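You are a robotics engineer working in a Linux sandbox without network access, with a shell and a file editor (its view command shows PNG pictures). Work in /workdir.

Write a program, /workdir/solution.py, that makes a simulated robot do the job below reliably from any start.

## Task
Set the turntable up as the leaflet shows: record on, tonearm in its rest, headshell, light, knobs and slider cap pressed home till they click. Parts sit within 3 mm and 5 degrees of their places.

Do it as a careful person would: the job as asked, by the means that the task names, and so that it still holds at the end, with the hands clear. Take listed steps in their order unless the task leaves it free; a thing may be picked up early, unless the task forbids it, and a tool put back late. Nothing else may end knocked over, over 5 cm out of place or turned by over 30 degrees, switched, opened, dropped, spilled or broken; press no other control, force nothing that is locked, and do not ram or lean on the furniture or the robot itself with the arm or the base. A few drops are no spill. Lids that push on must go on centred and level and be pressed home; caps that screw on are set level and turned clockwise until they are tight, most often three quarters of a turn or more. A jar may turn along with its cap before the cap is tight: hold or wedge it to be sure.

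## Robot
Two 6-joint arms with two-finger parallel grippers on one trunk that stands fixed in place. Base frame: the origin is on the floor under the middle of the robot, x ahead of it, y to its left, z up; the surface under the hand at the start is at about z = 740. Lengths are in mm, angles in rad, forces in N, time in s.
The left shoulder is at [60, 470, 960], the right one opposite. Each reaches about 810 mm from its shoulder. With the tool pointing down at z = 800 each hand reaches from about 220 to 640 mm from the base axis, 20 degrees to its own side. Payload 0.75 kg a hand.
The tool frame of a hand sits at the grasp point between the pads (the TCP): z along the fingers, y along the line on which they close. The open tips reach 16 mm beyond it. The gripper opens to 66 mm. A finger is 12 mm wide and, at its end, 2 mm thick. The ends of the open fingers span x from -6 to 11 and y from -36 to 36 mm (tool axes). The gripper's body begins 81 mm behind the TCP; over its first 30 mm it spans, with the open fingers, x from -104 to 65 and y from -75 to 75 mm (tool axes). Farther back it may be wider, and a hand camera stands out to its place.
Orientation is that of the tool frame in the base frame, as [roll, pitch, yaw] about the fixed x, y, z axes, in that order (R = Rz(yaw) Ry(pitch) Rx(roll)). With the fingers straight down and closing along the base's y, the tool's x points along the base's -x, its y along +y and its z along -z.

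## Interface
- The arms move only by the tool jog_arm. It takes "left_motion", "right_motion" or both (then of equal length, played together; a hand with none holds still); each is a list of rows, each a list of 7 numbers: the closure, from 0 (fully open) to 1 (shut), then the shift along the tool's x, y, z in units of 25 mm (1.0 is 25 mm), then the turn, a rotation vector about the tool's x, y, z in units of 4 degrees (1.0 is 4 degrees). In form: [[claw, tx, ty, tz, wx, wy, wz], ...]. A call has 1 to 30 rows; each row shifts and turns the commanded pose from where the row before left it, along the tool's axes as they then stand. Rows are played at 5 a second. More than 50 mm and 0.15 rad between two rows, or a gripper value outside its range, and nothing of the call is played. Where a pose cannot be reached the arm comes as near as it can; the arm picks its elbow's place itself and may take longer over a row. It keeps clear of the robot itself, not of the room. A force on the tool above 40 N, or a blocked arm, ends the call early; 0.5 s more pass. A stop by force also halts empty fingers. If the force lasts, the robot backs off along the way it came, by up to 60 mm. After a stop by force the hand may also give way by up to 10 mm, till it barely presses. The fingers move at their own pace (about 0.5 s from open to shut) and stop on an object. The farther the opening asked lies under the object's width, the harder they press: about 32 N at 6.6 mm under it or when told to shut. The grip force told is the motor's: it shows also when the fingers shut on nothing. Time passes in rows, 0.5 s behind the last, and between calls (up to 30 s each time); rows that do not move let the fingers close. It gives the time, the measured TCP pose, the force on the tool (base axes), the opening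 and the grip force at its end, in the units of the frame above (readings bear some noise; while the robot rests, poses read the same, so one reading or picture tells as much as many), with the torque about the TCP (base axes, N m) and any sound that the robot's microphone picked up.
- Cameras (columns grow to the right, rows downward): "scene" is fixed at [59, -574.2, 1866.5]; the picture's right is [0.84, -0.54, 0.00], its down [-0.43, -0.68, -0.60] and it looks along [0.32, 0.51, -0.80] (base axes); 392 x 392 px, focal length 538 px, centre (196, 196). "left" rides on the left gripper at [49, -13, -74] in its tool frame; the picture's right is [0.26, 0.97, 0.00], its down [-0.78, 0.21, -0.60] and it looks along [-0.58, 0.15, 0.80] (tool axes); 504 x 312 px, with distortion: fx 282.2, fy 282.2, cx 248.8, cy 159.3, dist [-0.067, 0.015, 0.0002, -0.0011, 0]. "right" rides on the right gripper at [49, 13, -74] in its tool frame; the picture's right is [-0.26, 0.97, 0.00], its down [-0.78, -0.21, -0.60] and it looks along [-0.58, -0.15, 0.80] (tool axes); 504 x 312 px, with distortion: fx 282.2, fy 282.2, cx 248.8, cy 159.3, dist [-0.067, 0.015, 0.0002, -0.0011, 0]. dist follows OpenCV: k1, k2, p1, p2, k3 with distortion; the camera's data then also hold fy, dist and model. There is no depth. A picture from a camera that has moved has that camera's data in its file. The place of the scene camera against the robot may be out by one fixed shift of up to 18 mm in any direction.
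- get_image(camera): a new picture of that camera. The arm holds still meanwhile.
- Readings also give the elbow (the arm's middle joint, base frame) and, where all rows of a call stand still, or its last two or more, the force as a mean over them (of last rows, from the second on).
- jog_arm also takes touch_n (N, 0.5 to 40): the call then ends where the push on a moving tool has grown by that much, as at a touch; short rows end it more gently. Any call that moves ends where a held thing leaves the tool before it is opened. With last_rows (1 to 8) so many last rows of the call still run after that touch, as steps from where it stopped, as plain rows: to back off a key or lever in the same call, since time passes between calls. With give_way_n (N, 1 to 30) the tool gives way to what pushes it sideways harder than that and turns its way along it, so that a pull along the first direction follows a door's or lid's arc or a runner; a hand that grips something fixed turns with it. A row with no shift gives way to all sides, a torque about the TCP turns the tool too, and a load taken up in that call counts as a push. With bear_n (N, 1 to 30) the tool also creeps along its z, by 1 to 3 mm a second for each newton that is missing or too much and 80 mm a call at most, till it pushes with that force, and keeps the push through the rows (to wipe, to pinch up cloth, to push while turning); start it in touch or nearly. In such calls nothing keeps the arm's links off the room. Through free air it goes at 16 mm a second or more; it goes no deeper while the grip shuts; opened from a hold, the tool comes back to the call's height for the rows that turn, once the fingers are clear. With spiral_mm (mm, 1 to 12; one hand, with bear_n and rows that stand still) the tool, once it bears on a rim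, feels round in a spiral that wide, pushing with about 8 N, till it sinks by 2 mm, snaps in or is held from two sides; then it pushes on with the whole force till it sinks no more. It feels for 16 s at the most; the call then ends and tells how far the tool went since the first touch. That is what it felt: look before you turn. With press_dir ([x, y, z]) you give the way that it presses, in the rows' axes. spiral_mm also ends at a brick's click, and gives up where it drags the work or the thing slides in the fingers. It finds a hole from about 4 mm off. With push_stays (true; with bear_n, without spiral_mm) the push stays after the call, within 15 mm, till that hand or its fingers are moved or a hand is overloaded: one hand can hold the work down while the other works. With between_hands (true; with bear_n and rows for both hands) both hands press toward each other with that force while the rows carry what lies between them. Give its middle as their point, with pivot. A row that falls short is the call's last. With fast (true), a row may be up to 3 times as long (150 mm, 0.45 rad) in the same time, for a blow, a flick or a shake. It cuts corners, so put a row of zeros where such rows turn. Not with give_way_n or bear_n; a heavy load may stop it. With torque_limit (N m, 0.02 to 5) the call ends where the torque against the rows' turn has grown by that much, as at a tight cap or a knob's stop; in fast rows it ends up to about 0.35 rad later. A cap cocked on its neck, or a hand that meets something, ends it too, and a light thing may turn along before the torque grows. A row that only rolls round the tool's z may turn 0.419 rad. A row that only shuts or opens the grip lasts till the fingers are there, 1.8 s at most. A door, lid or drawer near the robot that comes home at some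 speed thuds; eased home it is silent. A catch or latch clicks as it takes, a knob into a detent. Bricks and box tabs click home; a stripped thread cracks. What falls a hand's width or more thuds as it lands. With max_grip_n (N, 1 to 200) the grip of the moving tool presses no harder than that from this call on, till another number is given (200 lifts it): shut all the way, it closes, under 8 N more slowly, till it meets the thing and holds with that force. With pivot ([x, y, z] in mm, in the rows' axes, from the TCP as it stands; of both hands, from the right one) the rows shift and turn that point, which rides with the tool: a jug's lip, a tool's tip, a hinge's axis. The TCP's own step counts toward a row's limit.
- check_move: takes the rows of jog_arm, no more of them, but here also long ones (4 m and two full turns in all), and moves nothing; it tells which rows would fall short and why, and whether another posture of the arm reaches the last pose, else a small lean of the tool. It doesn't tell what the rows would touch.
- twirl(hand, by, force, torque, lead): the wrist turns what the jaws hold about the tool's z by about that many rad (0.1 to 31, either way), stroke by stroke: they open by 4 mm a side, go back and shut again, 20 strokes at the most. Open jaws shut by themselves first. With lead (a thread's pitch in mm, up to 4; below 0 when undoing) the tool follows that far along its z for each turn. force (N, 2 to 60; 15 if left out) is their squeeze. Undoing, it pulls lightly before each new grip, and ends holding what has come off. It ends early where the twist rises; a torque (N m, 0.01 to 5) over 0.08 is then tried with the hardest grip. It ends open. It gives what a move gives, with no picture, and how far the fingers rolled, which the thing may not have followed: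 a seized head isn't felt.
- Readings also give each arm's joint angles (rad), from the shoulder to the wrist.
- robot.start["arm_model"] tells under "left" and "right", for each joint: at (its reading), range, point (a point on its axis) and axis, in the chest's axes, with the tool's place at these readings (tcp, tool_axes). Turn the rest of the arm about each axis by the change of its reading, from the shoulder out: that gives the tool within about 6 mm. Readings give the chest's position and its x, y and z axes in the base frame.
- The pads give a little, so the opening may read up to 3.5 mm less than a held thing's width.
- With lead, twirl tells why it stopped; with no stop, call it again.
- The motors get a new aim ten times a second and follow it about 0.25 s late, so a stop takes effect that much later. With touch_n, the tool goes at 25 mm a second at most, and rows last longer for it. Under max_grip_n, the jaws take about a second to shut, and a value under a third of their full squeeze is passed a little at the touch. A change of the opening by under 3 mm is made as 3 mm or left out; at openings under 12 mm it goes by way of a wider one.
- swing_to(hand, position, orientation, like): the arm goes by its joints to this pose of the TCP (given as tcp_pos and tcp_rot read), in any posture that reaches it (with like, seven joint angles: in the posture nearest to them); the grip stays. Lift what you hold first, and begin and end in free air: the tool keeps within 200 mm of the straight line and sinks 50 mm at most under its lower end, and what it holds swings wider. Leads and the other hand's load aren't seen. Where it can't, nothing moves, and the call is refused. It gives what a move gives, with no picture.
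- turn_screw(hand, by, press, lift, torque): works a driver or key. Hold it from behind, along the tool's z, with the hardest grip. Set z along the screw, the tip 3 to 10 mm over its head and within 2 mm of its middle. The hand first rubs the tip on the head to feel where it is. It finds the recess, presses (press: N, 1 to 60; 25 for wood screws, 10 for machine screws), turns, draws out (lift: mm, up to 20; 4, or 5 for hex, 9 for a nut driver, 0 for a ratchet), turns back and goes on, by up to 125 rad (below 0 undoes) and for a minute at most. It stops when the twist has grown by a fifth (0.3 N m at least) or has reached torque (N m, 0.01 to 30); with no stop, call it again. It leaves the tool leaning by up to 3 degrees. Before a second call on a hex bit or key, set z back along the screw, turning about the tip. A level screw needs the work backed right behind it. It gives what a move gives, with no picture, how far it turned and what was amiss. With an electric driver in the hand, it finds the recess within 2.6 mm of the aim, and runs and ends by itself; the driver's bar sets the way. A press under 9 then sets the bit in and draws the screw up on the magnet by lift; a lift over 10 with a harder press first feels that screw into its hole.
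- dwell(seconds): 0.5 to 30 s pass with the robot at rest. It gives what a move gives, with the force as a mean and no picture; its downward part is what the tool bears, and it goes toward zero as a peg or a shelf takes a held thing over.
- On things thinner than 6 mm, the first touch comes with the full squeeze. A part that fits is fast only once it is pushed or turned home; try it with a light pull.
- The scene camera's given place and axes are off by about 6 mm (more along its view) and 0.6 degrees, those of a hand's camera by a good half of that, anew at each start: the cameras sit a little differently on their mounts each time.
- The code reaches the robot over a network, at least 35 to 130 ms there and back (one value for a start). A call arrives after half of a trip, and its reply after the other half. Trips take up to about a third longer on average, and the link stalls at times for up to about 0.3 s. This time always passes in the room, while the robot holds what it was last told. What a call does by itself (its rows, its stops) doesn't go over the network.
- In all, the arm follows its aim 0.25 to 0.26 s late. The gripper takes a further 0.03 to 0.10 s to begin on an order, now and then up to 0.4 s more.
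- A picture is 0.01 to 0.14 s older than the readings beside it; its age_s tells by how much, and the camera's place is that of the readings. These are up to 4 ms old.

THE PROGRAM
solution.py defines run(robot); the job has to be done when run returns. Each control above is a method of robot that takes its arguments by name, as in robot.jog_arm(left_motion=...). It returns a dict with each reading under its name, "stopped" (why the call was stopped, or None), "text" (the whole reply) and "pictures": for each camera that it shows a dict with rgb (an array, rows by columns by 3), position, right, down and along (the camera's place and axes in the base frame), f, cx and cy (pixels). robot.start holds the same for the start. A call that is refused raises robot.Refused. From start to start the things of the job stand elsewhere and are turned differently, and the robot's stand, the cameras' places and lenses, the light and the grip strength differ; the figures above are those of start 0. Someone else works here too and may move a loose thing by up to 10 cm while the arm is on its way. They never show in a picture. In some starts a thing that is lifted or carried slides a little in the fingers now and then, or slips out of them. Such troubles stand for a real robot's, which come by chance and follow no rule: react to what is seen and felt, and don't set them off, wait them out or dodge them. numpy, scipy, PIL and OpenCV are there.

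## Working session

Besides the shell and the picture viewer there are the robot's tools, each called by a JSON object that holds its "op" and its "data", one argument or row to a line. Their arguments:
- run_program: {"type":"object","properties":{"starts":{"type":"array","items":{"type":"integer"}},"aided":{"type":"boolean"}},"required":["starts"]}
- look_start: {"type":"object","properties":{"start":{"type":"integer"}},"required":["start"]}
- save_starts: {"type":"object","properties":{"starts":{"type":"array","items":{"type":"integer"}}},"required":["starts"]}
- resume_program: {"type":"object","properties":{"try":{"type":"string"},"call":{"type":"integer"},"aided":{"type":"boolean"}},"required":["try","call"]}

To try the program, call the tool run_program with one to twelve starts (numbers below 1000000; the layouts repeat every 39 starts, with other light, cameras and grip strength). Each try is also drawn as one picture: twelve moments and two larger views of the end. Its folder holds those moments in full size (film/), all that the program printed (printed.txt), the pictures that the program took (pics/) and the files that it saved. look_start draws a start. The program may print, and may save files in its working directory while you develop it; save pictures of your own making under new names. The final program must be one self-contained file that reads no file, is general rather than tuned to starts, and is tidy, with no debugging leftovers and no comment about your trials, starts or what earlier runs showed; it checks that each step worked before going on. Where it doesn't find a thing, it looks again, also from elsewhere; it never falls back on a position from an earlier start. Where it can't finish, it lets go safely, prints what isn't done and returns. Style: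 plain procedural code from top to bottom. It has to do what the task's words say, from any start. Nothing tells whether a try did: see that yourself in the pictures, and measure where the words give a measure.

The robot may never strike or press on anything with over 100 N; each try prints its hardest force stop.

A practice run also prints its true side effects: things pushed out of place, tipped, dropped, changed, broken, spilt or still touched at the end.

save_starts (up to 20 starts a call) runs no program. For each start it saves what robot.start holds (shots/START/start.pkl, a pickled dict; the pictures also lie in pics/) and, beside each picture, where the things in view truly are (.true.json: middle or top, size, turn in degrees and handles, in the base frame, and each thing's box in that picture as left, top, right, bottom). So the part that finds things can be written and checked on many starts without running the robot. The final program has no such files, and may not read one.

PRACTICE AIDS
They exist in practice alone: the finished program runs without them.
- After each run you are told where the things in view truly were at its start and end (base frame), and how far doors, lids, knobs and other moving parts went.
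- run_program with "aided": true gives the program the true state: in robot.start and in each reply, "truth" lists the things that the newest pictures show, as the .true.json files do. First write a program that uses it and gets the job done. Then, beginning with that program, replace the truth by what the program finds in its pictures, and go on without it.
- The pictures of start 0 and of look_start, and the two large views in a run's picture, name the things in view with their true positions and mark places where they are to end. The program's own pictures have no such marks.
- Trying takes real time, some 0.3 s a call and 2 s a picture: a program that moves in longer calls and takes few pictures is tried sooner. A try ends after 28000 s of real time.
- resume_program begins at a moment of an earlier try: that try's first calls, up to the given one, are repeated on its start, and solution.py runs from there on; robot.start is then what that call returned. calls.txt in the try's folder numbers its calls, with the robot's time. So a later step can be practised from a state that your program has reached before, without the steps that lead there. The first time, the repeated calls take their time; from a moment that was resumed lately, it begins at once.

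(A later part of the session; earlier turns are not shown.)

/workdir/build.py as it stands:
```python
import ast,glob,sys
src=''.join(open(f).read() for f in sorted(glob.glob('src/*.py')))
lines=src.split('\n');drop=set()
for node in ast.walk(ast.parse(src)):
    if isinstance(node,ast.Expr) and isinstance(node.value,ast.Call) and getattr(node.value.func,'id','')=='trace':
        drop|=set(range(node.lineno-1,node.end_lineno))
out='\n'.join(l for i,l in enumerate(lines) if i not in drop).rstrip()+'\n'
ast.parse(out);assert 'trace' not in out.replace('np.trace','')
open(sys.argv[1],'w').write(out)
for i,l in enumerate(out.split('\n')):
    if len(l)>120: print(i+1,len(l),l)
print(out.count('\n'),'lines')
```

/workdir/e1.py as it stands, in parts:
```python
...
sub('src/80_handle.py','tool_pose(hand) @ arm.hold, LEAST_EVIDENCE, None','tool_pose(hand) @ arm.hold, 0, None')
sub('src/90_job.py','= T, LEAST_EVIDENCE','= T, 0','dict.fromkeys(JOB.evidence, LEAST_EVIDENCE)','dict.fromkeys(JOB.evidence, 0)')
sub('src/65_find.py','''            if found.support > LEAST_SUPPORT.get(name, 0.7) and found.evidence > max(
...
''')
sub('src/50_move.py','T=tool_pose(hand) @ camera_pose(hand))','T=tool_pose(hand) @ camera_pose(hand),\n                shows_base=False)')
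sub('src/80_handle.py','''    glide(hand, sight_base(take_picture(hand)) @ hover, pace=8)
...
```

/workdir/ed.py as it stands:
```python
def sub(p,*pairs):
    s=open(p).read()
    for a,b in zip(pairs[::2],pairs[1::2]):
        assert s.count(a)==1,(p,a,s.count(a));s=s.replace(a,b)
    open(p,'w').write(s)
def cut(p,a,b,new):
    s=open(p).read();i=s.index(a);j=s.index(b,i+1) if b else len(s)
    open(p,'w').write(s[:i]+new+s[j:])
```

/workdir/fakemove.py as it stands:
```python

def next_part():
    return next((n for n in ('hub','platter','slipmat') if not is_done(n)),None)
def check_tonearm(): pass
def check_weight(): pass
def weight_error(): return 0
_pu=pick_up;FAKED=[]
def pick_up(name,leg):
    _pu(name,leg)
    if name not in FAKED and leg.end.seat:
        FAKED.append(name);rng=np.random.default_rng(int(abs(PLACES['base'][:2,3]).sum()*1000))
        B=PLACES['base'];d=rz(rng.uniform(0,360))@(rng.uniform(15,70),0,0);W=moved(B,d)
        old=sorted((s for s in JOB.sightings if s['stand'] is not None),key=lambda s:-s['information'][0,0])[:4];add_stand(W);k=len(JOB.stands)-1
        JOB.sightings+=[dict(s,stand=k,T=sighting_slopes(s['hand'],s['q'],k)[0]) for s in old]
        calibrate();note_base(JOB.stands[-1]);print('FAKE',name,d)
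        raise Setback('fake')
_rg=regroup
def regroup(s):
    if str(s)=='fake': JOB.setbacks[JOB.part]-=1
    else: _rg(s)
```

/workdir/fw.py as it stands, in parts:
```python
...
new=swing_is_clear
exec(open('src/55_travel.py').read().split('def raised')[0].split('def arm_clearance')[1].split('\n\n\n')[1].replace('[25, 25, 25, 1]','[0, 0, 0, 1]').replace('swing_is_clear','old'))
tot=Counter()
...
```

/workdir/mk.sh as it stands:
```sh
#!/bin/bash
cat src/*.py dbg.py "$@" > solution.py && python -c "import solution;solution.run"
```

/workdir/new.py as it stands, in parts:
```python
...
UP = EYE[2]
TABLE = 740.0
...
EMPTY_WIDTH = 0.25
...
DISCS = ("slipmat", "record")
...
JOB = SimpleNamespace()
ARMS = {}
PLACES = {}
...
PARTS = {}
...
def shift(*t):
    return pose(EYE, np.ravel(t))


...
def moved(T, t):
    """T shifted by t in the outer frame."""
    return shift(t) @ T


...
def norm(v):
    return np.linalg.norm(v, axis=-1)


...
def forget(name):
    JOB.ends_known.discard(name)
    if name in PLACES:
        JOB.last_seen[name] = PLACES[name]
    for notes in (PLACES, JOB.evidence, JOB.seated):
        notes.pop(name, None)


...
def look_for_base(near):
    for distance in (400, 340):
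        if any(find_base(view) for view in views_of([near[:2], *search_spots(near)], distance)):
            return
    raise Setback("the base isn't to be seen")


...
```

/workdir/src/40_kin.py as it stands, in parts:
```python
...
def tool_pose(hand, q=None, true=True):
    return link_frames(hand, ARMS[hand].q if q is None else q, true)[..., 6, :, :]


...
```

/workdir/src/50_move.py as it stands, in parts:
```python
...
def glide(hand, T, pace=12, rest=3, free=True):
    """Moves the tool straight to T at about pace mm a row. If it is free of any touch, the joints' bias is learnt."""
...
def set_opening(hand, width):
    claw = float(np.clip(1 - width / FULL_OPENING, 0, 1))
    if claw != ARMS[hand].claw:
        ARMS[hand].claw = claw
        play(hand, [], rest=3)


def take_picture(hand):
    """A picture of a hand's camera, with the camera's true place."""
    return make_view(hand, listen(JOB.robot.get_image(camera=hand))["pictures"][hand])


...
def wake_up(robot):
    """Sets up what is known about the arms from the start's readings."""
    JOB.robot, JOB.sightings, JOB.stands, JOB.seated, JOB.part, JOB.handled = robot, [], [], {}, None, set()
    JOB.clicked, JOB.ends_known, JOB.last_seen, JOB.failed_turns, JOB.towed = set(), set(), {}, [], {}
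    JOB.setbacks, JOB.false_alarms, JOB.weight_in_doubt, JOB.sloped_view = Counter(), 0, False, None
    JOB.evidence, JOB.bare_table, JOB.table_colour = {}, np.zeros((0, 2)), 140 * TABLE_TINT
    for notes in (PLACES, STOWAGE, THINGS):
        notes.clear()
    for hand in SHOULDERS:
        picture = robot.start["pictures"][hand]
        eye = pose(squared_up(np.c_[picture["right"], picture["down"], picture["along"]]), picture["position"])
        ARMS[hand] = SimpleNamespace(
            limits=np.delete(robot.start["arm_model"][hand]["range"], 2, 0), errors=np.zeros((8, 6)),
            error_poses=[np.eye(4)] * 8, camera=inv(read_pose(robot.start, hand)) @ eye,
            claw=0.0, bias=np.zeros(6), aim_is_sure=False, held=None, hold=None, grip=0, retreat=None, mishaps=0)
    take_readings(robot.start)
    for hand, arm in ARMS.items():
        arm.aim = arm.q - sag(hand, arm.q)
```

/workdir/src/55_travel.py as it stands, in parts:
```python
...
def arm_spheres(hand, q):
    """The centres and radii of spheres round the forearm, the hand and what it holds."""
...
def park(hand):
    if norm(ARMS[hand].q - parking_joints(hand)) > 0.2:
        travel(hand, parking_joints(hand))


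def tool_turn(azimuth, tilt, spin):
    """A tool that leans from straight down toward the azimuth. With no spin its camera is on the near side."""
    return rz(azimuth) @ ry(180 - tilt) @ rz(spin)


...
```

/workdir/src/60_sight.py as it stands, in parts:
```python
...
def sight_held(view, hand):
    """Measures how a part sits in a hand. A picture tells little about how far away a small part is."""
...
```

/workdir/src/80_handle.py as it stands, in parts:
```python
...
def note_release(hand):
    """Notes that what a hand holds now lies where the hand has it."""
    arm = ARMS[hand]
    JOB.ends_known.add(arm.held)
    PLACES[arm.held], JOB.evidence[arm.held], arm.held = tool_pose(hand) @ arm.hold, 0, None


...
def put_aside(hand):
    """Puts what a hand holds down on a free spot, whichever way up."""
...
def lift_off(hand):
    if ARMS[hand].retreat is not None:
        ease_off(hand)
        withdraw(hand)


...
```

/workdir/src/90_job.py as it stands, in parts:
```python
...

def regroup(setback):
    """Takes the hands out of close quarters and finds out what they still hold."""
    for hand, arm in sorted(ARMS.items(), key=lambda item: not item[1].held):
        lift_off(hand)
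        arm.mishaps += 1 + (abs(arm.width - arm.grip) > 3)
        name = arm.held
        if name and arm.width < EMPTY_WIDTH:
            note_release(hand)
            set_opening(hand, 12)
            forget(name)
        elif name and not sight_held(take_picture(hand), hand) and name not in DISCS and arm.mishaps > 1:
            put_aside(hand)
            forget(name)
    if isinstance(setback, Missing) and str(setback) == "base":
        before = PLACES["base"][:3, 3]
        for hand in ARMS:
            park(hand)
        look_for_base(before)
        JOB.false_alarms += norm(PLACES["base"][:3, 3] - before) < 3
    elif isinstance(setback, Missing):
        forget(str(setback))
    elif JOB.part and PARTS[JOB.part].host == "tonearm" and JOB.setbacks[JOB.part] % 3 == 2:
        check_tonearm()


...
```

```bash
cd /workdir; cp -r src src_bak62; python - <<'E'
from ed import *
cut('src/90_job.py','def regroup(setback):','def next_part():','''def find_base_anew():
    """Looks for the base, with the hands kept higher than it is, wherever it may stand now."""
    before = PLACES["base"][:3, 3]
    PLACES["unseen"] = shift(0, 0, TABLE - 90)
    try:
        for hand in sorted(ARMS, key=lambda hand: bool(ARMS[hand].held)):
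            rise(hand, TABLE + 125)
            with suppress(Setback):
                park(hand)
        look_for_base(before)
    finally:
        del PLACES["unseen"]
    JOB.base_lost = False
    JOB.false_alarms += norm(PLACES["base"][:3, 3] - before) < 3


def regroup(setback):
    """Takes the hands out of close quarters and finds out what they still hold."""
    missing = str(setback) if isinstance(setback, Missing) else None
    JOB.base_lost |= missing == "base"
    for hand, arm in sorted(ARMS.items(), key=lambda item: not item[1].held):
        lift_off(hand)
        arm.mishaps += 1 + (abs(arm.width - arm.grip) > 3)
        name = arm.held
        if name and arm.width < EMPTY_WIDTH:
            note_release(hand)
            set_opening(hand, 12)
            forget(name)
        elif name and not JOB.base_lost and not sight_held(take_picture(hand), hand):
            if name not in DISCS and arm.mishaps > 1:
                put_aside(hand)
                forget(name)
    if JOB.base_lost:
        find_base_anew()
    elif missing:
        forget(missing)
    elif JOB.part and PARTS[JOB.part].host == "tonearm" and JOB.setbacks[JOB.part] % 3 == 2:
        check_tonearm()


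''')
sub('src/55_travel.py','''def tool_turn(azimuth''','''def rise(hand, level):
    """Takes a hand straight up till it and what it holds are above the level, or as near to that as it reaches."""
    centres, radii = arm_spheres(hand, ARMS[hand].q[None])
    lack = level - (centres[0, :, 2] - radii).min()
    for share in (1, 0.6, 0.3) if lack > 0 else ():
        with suppress(Setback):
            glide(hand, moved(tool_pose(hand), share * lack * UP), free=False)
            return


def tool_turn(azimuth''')
sub('src/50_move.py','''    JOB.setbacks, JOB.false_alarms, JOB.weight_in_doubt, JOB.sloped_view = Counter(), 0, False, None
''','''    JOB.setbacks, JOB.false_alarms, JOB.sloped_view = Counter(), 0, None
    JOB.base_lost = JOB.weight_in_doubt = False
''')
E
./mk.sh fakemove.py
```

```text
(no output)
```

{"op": "run_program", "data": {
  "starts": [328,298,333,336,331,335,334,337],
  "aided": true
}}

```text
start 328: the program ran to its end; ended at 470 s after 268 calls; force stops 0; side effects: none; picture: runs/063_start328/film.png
truly, at the start (base frame, mm): turntable base middle [476.0, -38.0, 780.0], turned 91.0 degrees; spindle hub middle [273.0, 117.0, 761.0], turned -67.0 degrees; platter middle [341.0, 301.0, 747.0], turned 130.0 degrees; slipmat middle [501.0, 257.0, 832.0], turned -99.0 degrees; single adapter middle [286.0, 26.0, 748.0], turned 58.0 degrees; vinyl record middle [559.0, 248.0, 835.0], turned -99.0 degrees; tonearm middle [507.0, -241.0, 753.0], turned -95.0 degrees; counterweight middle [541.0, -344.0, 770.0], turned -60.0 degrees; headshell middle [274.0, -194.0, 749.0], turned -126.0 degrees; target light middle [375.0, -396.0, 747.0], turned 19.0 degrees; red knob middle [363.0, -246.0, 749.0], turned -94.0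 degrees; yellow knob middle [321.0, -272.0, 749.0], turned 80.0 degrees; blue knob middle [329.0, -67.0, 749.0], turned 155.0 degrees; slider cap middle [267.0, -307.0, 747.0], turned -111.0 degrees; parts block middle [562.0, -330.0, 750.0], turned -60.0 degrees; record rack middle [531.0, 252.0, 760.0], turned -99.0 degrees
truly, at the end (base frame, mm): turntable base middle [474.0, -37.0, 780.0], turned 91.0 degrees; spindle hub middle [463.0, -101.0, 808.0], turned -115.0 degrees; platter middle [463.0, -101.0, 799.0], turned 90.0 degrees; slipmat middle [463.0, -101.0, 808.0], turned -134.0 degrees; single adapter middle [286.0, 26.0, 748.0], turned 58.0 degrees; vinyl record middle [558.0, 248.0, 835.0], turned -99.0 degrees; tonearm middle [507.0, -241.0, 753.0], turned -95.0 degrees; counterweight middle [541.0, -344.0, 770.0], turned -60.0 degrees; headshell middle [274.0, -194.0, 749.0], turned -126.0 degrees; target light middle [375.0, -396.0, 747.0], turned 19.0 degrees; red knob middle [363.0, -246.0, 749.0], turned -94.0 degrees; yellow knob middle [321.0, -272.0, 749.0], turned 80.0 degrees; blue knob middle [329.0, -67.0, 749.0], turned 155.0 degrees; slider cap middle [267.0, -307.0, 747.0], turned -111.0 degrees

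start 298: the program ran to its end; ended at 487 s after 288 calls; force stops 0; side effects: none; picture: runs/063_start298/film.png
truly, at the start (base frame, mm): turntable base middle [448.0, 53.0, 780.0], turned 92.0 degrees; spindle hub middle [271.0, 281.0, 761.0], turned 173.0 degrees; platter middle [316.0, 422.0, 747.0], turned 101.0 degrees; slipmat middle [484.0, 407.0, 832.0], turned -117.0 degrees; single adapter middle [264.0, 110.0, 748.0], turned 130.0 degrees; vinyl record middle [536.0, 381.0, 835.0], turned -117.0 degrees; tonearm middle [447.0, -182.0, 753.0], turned -91.0 degrees; counterweight middle [472.0, -263.0, 770.0], turned -103.0 degrees; headshell middle [383.0, -140.0, 749.0], turned -93.0 degrees; target light middle [555.0, -183.0, 747.0], turned -104.0 degrees; red knob middle [334.0, -231.0, 749.0], turned 11.0 degrees; yellow knob middle [279.0, -1.0, 749.0], turned 61.0 degrees; blue knob middle [296.0, -101.0, 749.0], turned -167.0 degrees; slider cap middle [277.0, -294.0, 747.0], turned -61.0 degrees; parts block middle [497.0, -267.0, 750.0], turned -103.0 degrees; record rack middle [510.0, 394.0, 760.0], turned -117.0 degrees
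truly, at the end (base frame, mm): turntable base middle [471.0, 49.0, 780.0], turned 84.0 degrees; spindle hub middle [452.0, -13.0, 808.0], turned -62.0 degrees; platter middle [452.0, -13.0, 799.0], turned -176.0 degrees; slipmat middle [452.0, -13.0, 808.0], turned -135.0 degrees; single adapter middle [264.0, 110.0, 748.0], turned 130.0 degrees; vinyl record middle [536.0, 381.0, 835.0], turned -117.0 degrees; tonearm middle [447.0, -182.0, 753.0], turned -91.0 degrees; counterweight middle [472.0, -263.0, 770.0], turned -103.0 degrees; headshell middle [383.0, -140.0, 749.0], turned -93.0 degrees; target light middle [555.0, -183.0, 747.0], turned -104.0 degrees; red knob middle [334.0, -231.0, 749.0], turned 11.0 degrees; yellow knob middle [279.0, -1.0, 749.0], turned 61.0 degrees; blue knob middle [296.0, -101.0, 749.0], turned -167.0 degrees; slider cap middle [277.0, -294.0, 747.0], turned -61.0 degrees

start 333: the program ran to its end; ended at 368 s after 221 calls; force stops 0; side effects: none; picture: runs/063_start333/film.png
truly, at the start (base frame, mm): turntable base middle [500.0, 20.0, 780.0], turned -88.0 degrees; spindle hub middle [306.0, 164.0, 761.0], turned 56.0 degrees; platter middle [339.0, 311.0, 747.0], turned -6.0 degrees; slipmat middle [580.0, 327.0, 832.0], turned -116.0 degrees; single adapter middle [293.0, 32.0, 748.0], turned -75.0 degrees; vinyl record middle [632.0, 301.0, 835.0], turned -116.0 degrees; tonearm middle [481.0, -184.0, 753.0], turned -97.0 degrees; counterweight middle [508.0, -273.0, 770.0], turned -90.0 degrees; headshell middle [429.0, -251.0, 749.0], turned -119.0 degrees; target light middle [630.0, -310.0, 747.0], turned 119.0 degrees; red knob middle [356.0, -191.0, 749.0], turned 180.0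 degrees; yellow knob middle [396.0, -343.0, 749.0], turned -126.0 degrees; blue knob middle [338.0, -62.0, 749.0], turned 178.0 degrees; slider cap middle [327.0, -244.0, 747.0], turned 26.0 degrees; parts block middle [533.0, -272.0, 750.0], turned -90.0 degrees; leaflet middle [747.0, -13.0, 873.0], turned -87.0 degrees
truly, at the end (base frame, mm): turntable base middle [500.0, 20.0, 780.0], turned -88.0 degrees; spindle hub middle [510.0, 84.0, 808.0], turned -63.0 degrees; platter middle [510.0, 84.0, 799.0], turned -107.0 degrees; slipmat middle [510.0, 84.0, 808.0], turned -154.0 degrees; vinyl record middle [632.0, 301.0, 835.0], turned -116.0 degrees; tonearm middle [481.0, -184.0, 753.0], turned -97.0 degrees; headshell middle [429.0, -251.0, 749.0], turned -119.0 degrees; target light middle [630.0, -310.0, 747.0], turned 119.0 degrees; red knob middle [356.0, -191.0, 749.0], turned 180.0 degrees; yellow knob middle [396.0, -343.0, 749.0], turned -126.0 degrees; slider cap middle [327.0, -244.0, 747.0], turned 26.0 degrees

start 336: the program ran to its end; ended at 396 s after 238 calls; force stops 0; side effects: none; picture: runs/063_start336/film.png
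truly, at the start (base frame, mm): turntable base middle [524.0, -41.0, 780.0], turned -90.0 degrees; spindle hub middle [352.0, 97.0, 761.0], turned -105.0 degrees; platter middle [398.0, 247.0, 747.0], turned 96.0 degrees; slipmat middle [623.0, 239.0, 832.0], turned -94.0 degrees; single adapter middle [325.0, -41.0, 748.0], turned 139.0 degrees; vinyl record middle [681.0, 235.0, 835.0], turned -94.0 degrees; tonearm middle [549.0, -245.0, 753.0], turned -80.0 degrees; counterweight middle [565.0, -321.0, 770.0], turned -91.0 degrees; headshell middle [365.0, -200.0, 749.0], turned -111.0 degrees; target light middle [319.0, -124.0, 747.0], turned 126.0 degrees; red knob middle [531.0, -407.0, 749.0], turned 101.0 degrees; yellow knob middle [438.0, -278.0, 749.0], turned -40.0 degrees; blue knob middle [369.0, -347.0, 749.0], turned 139.0 degrees; slider cap middle [672.0, -179.0, 747.0], turned -94.0 degrees; parts block middle [590.0, -321.0, 750.0], turned -91.0 degrees; record rack middle [652.0, 237.0, 760.0], turned -94.0 degrees
truly, at the end (base frame, mm): turntable base middle [524.0, -40.0, 780.0], turned -90.0 degrees; spindle hub middle [536.0, 24.0, 808.0], turned -166.0 degrees; platter middle [536.0, 23.0, 799.0], turned -30.0 degrees; slipmat middle [535.0, 24.0, 808.0], turned -7.0 degrees; single adapter middle [325.0, -41.0, 748.0], turned 139.0 degrees; vinyl record middle [679.0, 242.0, 835.0], turned -94.0 degrees; tonearm middle [549.0, -245.0, 753.0], turned -80.0 degrees; counterweight middle [565.0, -321.0, 770.0], turned -91.0 degrees; headshell middle [365.0, -200.0, 749.0], turned -111.0 degrees; target light middle [319.0, -124.0, 747.0], turned 126.0 degrees; red knob middle [531.0, -407.0, 749.0], turned 101.0 degrees; yellow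 knob middle [438.0, -278.0, 749.0], turned -40.0 degrees; blue knob middle [369.0, -347.0, 749.0], turned 139.0 degrees; slider cap middle [672.0, -179.0, 747.0], turned -94.0 degrees

start 331: the program ran to its end; ended at 413 s after 244 calls; force stops 0; side effects: none; picture: runs/063_start331/film.png
truly, at the start (base frame, mm): turntable base middle [415.0, -16.0, 780.0], turned -91.0 degrees; spindle hub middle [240.0, 180.0, 761.0], turned -3.0 degrees; platter middle [272.0, 332.0, 747.0], turned 172.0 degrees; slipmat middle [451.0, 254.0, 832.0], turned -78.0 degrees; single adapter middle [251.0, -73.0, 748.0], turned 142.0 degrees; vinyl record middle [508.0, 266.0, 835.0], turned -78.0 degrees; tonearm middle [476.0, -231.0, 753.0], turned -96.0 degrees; counterweight middle [469.0, -317.0, 770.0], turned -115.0 degrees; headshell middle [249.0, -129.0, 749.0], turned -83.0 degrees; target light middle [574.0, -64.0, 747.0], turned -118.0 degrees; red knob middle [324.0, -318.0, 749.0], turned -87.0 degrees; yellow knob middle [213.0, 68.0, 749.0], turned -92.0 degrees; blue knob middle [267.0, 81.0, 749.0], turned -35.0 degrees; slider cap middle [285.0, -263.0, 747.0], turned 26.0 degrees; record rack middle [480.0, 260.0, 760.0], turned -78.0 degrees; parts block middle [492.0, -326.0, 750.0], turned -115.0 degrees
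truly, at the end (base frame, mm): turntable base middle [415.0, -16.0, 780.0], turned -91.0 degrees; spindle hub middle [428.0, 48.0, 808.0], turned 169.0 degrees; platter middle [427.0, 48.0, 799.0], turned 11.0 degrees; slipmat middle [427.0, 48.0, 808.0], turned 12.0 degrees; vinyl record middle [508.0, 266.0, 835.0], turned -78.0 degrees; tonearm middle [476.0, -231.0, 753.0], turned -96.0 degrees; counterweight middle [469.0, -317.0, 770.0], turned -115.0 degrees; headshell middle [249.0, -129.0, 749.0], turned -83.0 degrees; target light middle [574.0, -64.0, 747.0], turned -118.0 degrees; red knob middle [324.0, -318.0, 749.0], turned -87.0 degrees; slider cap middle [285.0, -263.0, 747.0], turned 26.0 degrees

start 335: the program ran to its end; ended at 389 s after 232 calls; force stops 0; side effects: none; picture: runs/063_start335/film.png
truly, at the start (base frame, mm): turntable base middle [430.0, 30.0, 780.0], turned -93.0 degrees; spindle hub middle [244.0, 210.0, 761.0], turned -158.0 degrees; platter middle [304.0, 381.0, 747.0], turned -179.0 degrees; slipmat middle [458.0, 354.0, 832.0], turned -103.0 degrees; single adapter middle [216.0, 125.0, 748.0], turned -149.0 degrees; vinyl record middle [515.0, 341.0, 835.0], turned -103.0 degrees; tonearm middle [457.0, -183.0, 753.0], turned -86.0 degrees; counterweight middle [445.0, -284.0, 770.0], turned -87.0 degrees; headshell middle [208.0, -69.0, 749.0], turned -81.0 degrees; target light middle [335.0, -209.0, 747.0], turned 45.0 degrees; red knob middle [231.0, -191.0, 749.0], turned 95.0 degrees; yellow knob middle [220.0, -125.0, 749.0], turned 7.0 degrees; blue knob middle [288.0, -296.0, 749.0], turned 59.0 degrees; slider cap middle [610.0, -288.0, 747.0], turned -111.0 degrees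; parts block middle [470.0, -282.0, 750.0], turned -87.0 degrees; record rack middle [487.0, 347.0, 760.0], turned -103.0 degrees
truly, at the end (base frame, mm): turntable base middle [430.0, 30.0, 780.0], turned -93.0 degrees; spindle hub middle [445.0, 94.0, 808.0], turned 59.0 degrees; platter middle [445.0, 94.0, 799.0], turned 27.0 degrees; slipmat middle [445.0, 94.0, 808.0], turned -157.0 degrees; single adapter middle [216.0, 125.0, 748.0], turned -149.0 degrees; vinyl record middle [514.0, 341.0, 835.0], turned -103.0 degrees; tonearm middle [457.0, -183.0, 753.0], turned -86.0 degrees; counterweight middle [445.0, -284.0, 770.0], turned -87.0 degrees; headshell middle [208.0, -69.0, 749.0], turned -81.0 degrees; target light middle [335.0, -209.0, 747.0], turned 45.0 degrees; red knob middle [231.0, -191.0, 749.0], turned 95.0 degrees; yellow knob middle [220.0, -125.0, 749.0], turned 7.0 degrees; blue knob middle [288.0, -296.0, 749.0], turned 59.0 degrees; slider cap middle [610.0, -288.0, 747.0], turned -111.0 degrees

start 334: the program ran to its end; ended at 390 s after 244 calls; force stops 0; side effects: none; picture: runs/063_start334/film.png
truly, at the start (base frame, mm): turntable base middle [442.0, 6.0, 780.0], turned -91.0 degrees; spindle hub middle [240.0, 128.0, 761.0], turned 78.0 degrees; platter middle [282.0, 285.0, 747.0], turned 108.0 degrees; slipmat middle [447.0, 305.0, 832.0], turned -107.0 degrees; single adapter middle [200.0, -68.0, 748.0], turned -95.0 degrees; vinyl record middle [503.0, 288.0, 835.0], turned -107.0 degrees; tonearm middle [438.0, -193.0, 753.0], turned -92.0 degrees; counterweight middle [452.0, -261.0, 770.0], turned -97.0 degrees; headshell middle [277.0, -151.0, 749.0], turned -114.0 degrees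; target light middle [634.0, -287.0, 747.0], turned -180.0 degrees; red knob middle [266.0, 10.0, 749.0], turned 27.0 degrees; yellow knob middle [267.0, -260.0, 749.0], turned 137.0 degrees; blue knob middle [336.0, -266.0, 749.0], turned 12.0 degrees; slider cap middle [408.0, -326.0, 747.0], turned -94.0 degrees; parts block middle [477.0, -263.0, 750.0], turned -97.0 degrees; record rack middle [475.0, 296.0, 760.0], turned -107.0 degrees
truly, at the end (base frame, mm): turntable base middle [442.0, 6.0, 780.0], turned -91.0 degrees; spindle hub middle [456.0, 70.0, 808.0], turned -54.0 degrees; platter middle [456.0, 70.0, 799.0], turned -52.0 degrees; slipmat middle [456.0, 70.0, 808.0], turned 43.0 degrees; single adapter middle [200.0, -68.0, 748.0], turned -95.0 degrees; vinyl record middle [502.0, 288.0, 835.0], turned -107.0 degrees; tonearm middle [438.0, -193.0, 753.0], turned -92.0 degrees; counterweight middle [452.0, -261.0, 770.0], turned -97.0 degrees; headshell middle [277.0, -151.0, 749.0], turned -114.0 degrees; target light middle [634.0, -287.0, 747.0], turned -180.0 degrees; red knob middle [266.0, 10.0, 749.0], turned 27.0 degrees; yellow knob middle [267.0, -260.0, 749.0], turned 137.0 degrees; blue knob middle [336.0, -266.0, 749.0], turned 12.0 degrees; slider cap middle [408.0, -326.0, 747.0], turned -94.0 degrees

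start 337: the program ran to its end; ended at 369 s after 209 calls; force stops 0; side effects: none; picture: runs/063_start337/film.png
truly, at the start (base frame, mm): turntable base middle [448.0, 53.0, 780.0], turned 92.0 degrees; spindle hub middle [271.0, 281.0, 761.0], turned 173.0 degrees; platter middle [316.0, 422.0, 747.0], turned 101.0 degrees; slipmat middle [484.0, 407.0, 832.0], turned -117.0 degrees; single adapter middle [264.0, 110.0, 748.0], turned 130.0 degrees; vinyl record middle [536.0, 381.0, 835.0], turned -117.0 degrees; tonearm middle [447.0, -182.0, 753.0], turned -91.0 degrees; counterweight middle [472.0, -263.0, 770.0], turned -103.0 degrees; headshell middle [383.0, -140.0, 749.0], turned -93.0 degrees; target light middle [555.0, -183.0, 747.0], turned -104.0 degrees; red knob middle [334.0, -231.0, 749.0], turned 11.0 degrees; yellow knob middle [279.0, -1.0, 749.0], turned 61.0 degrees; blue knob middle [296.0, -101.0, 749.0], turned -167.0 degrees; slider cap middle [277.0, -294.0, 747.0], turned -61.0 degrees; parts block middle [497.0, -267.0, 750.0], turned -103.0 degrees
truly, at the end (base frame, mm): turntable base middle [471.0, 51.0, 780.0], turned 84.0 degrees; spindle hub middle [452.0, -11.0, 808.0], turned -50.0 degrees; platter middle [452.0, -11.0, 799.0], turned -177.0 degrees; slipmat middle [452.0, -11.0, 808.0], turned -135.0 degrees; single adapter middle [264.0, 110.0, 748.0], turned 130.0 degrees; vinyl record middle [536.0, 381.0, 835.0], turned -117.0 degrees; tonearm middle [447.0, -182.0, 753.0], turned -91.0 degrees; counterweight middle [472.0, -263.0, 770.0], turned -103.0 degrees; headshell middle [383.0, -140.0, 749.0], turned -93.0 degrees; red knob middle [334.0, -231.0, 749.0], turned 11.0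 degrees; yellow knob middle [279.0, -1.0, 749.0], turned 61.0 degrees; blue knob middle [296.0, -101.0, 749.0], turned -167.0 degrees; slider cap middle [277.0, -294.0, 747.0], turned -61.0 degrees
```

```bash
cd /workdir; for s in 328 298 333 336 331 335 334 337; do echo == $s; grep -E "FAKE|SETBACK|MOVED|unconfirmed|stopped|crash" runs/063_start$s/log.txt | cut -c1-110 | tr '\n' ';' | cut -c1-900; echo; done; python build.py solution.py; cp solution.py final_064.py; cp -r src src_bak64; python -m pyflakes solution.py 2>&1 | head; awk 'length>120' solution.py | wc -l; grep -n "trace\|__import__" solution.py | head
```

```text
== 328
FAKE hub [ 4.04 40.35  0.  ]; 101  166 SETBACK why Setback('fake'); 105  170 SETBACK why Missing('base');FAKE platter [-3.76 48.07  0.  ]; 144  235 SETBACK why Setback('fake'); 155  265 SETBACK why Missing('base');FAKE slipmat [-15.74 -37.86   0.  ]; 216  366 SETBACK why Setback('fake'); 227  397 SETBACK why Missing('base');

== 298
FAKE hub [  6.95 -26.03   0.  ];  97  155 SETBACK why Setback('fake'); 104  165 base unconfirmed; 104  165 SETBACK why Missing('base');FAKE platter [-16.2  -10.47   0.  ]; 152  240 SETBACK why Setback('fake'); 161  253 base unconfirmed; 161  253 SETBACK why Missing('base');FAKE slipmat [24.24 30.69  0.  ]; 234  378 SETBACK why Setback('fake'); 246  409 SETBACK why Missing('base');

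== 333
FAKE hub [21.95  7.39  0.  ]; 100  157 SETBACK why Setback('fake');FAKE platter [-27.63  -7.92   0.  ]; 130  203 SETBACK why Setback('fake');FAKE slipmat [ -4.43 -44.42   0.  ]; 167  256 SETBACK why Setback('fake'); 179  288 SETBACK why Missing('base');

== 336
FAKE hub [-20.66  14.81   0.  ];  91  166 SETBACK why Setback('fake');FAKE platter [-46.66  46.02   0.  ]; 125  216 SETBACK why Setback('fake'); 133  226 SETBACK why Missing('base');     MOVED 204 vinyl record [-2.  7.  0.] turn 0 tilt 91;FAKE slipmat [-19.78 -13.69   0.  ]; 206  318 SETBACK why Setback('fake');

== 331
FAKE hub [-39.3   -2.04   0.  ];  98  159 SETBACK why Setback('fake'); 104  167 SETBACK why Missing('base');FAKE platter [  4.81 -21.75   0.  ]; 144  228 SETBACK why Setback('fake');FAKE slipmat [65.67 18.93  0.  ]; 180  282 SETBACK why Setback('fake'); 194  320 SETBACK why Missing('base');

== 335
FAKE hub [-14.48   9.27   0.  ];  96  156 SETBACK why Setback('fake');FAKE platter [ 46.33 -24.97   0.  ]; 123  198 SETBACK why Setback('fake'); 129  206 SETBACK why Missing('base');FAKE slipmat [ -3.62 -41.97   0.  ]; 174  272 SETBACK why Setback('fake'); 187  305 SETBACK why Missing('base');

== 334
FAKE hub [  9.79 -48.16   0.  ];  98  158 SETBACK why Setback('fake'); 105  167 SETBACK why Missing('base');FAKE platter [ -9.9  -16.81   0.  ]; 155  240 SETBACK why Setback('fake');FAKE slipmat [ 38.53 -42.44   0.  ]; 190  293 SETBACK why Setback('fake'); 199  306 SETBACK why Missing('base');

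== 337
FAKE hub [22.63 12.01  0.  ];  97  166 SETBACK why Setback('fake');FAKE platter [-16.53  -0.96   0.  ]; 125  218 SETBACK why Setback('fake');FAKE slipmat [ 20.64 -18.66   0.  ]; 180  318 SETBACK why Setback('fake');

2429 lines
python3.13: No module named pyflakes
0
```

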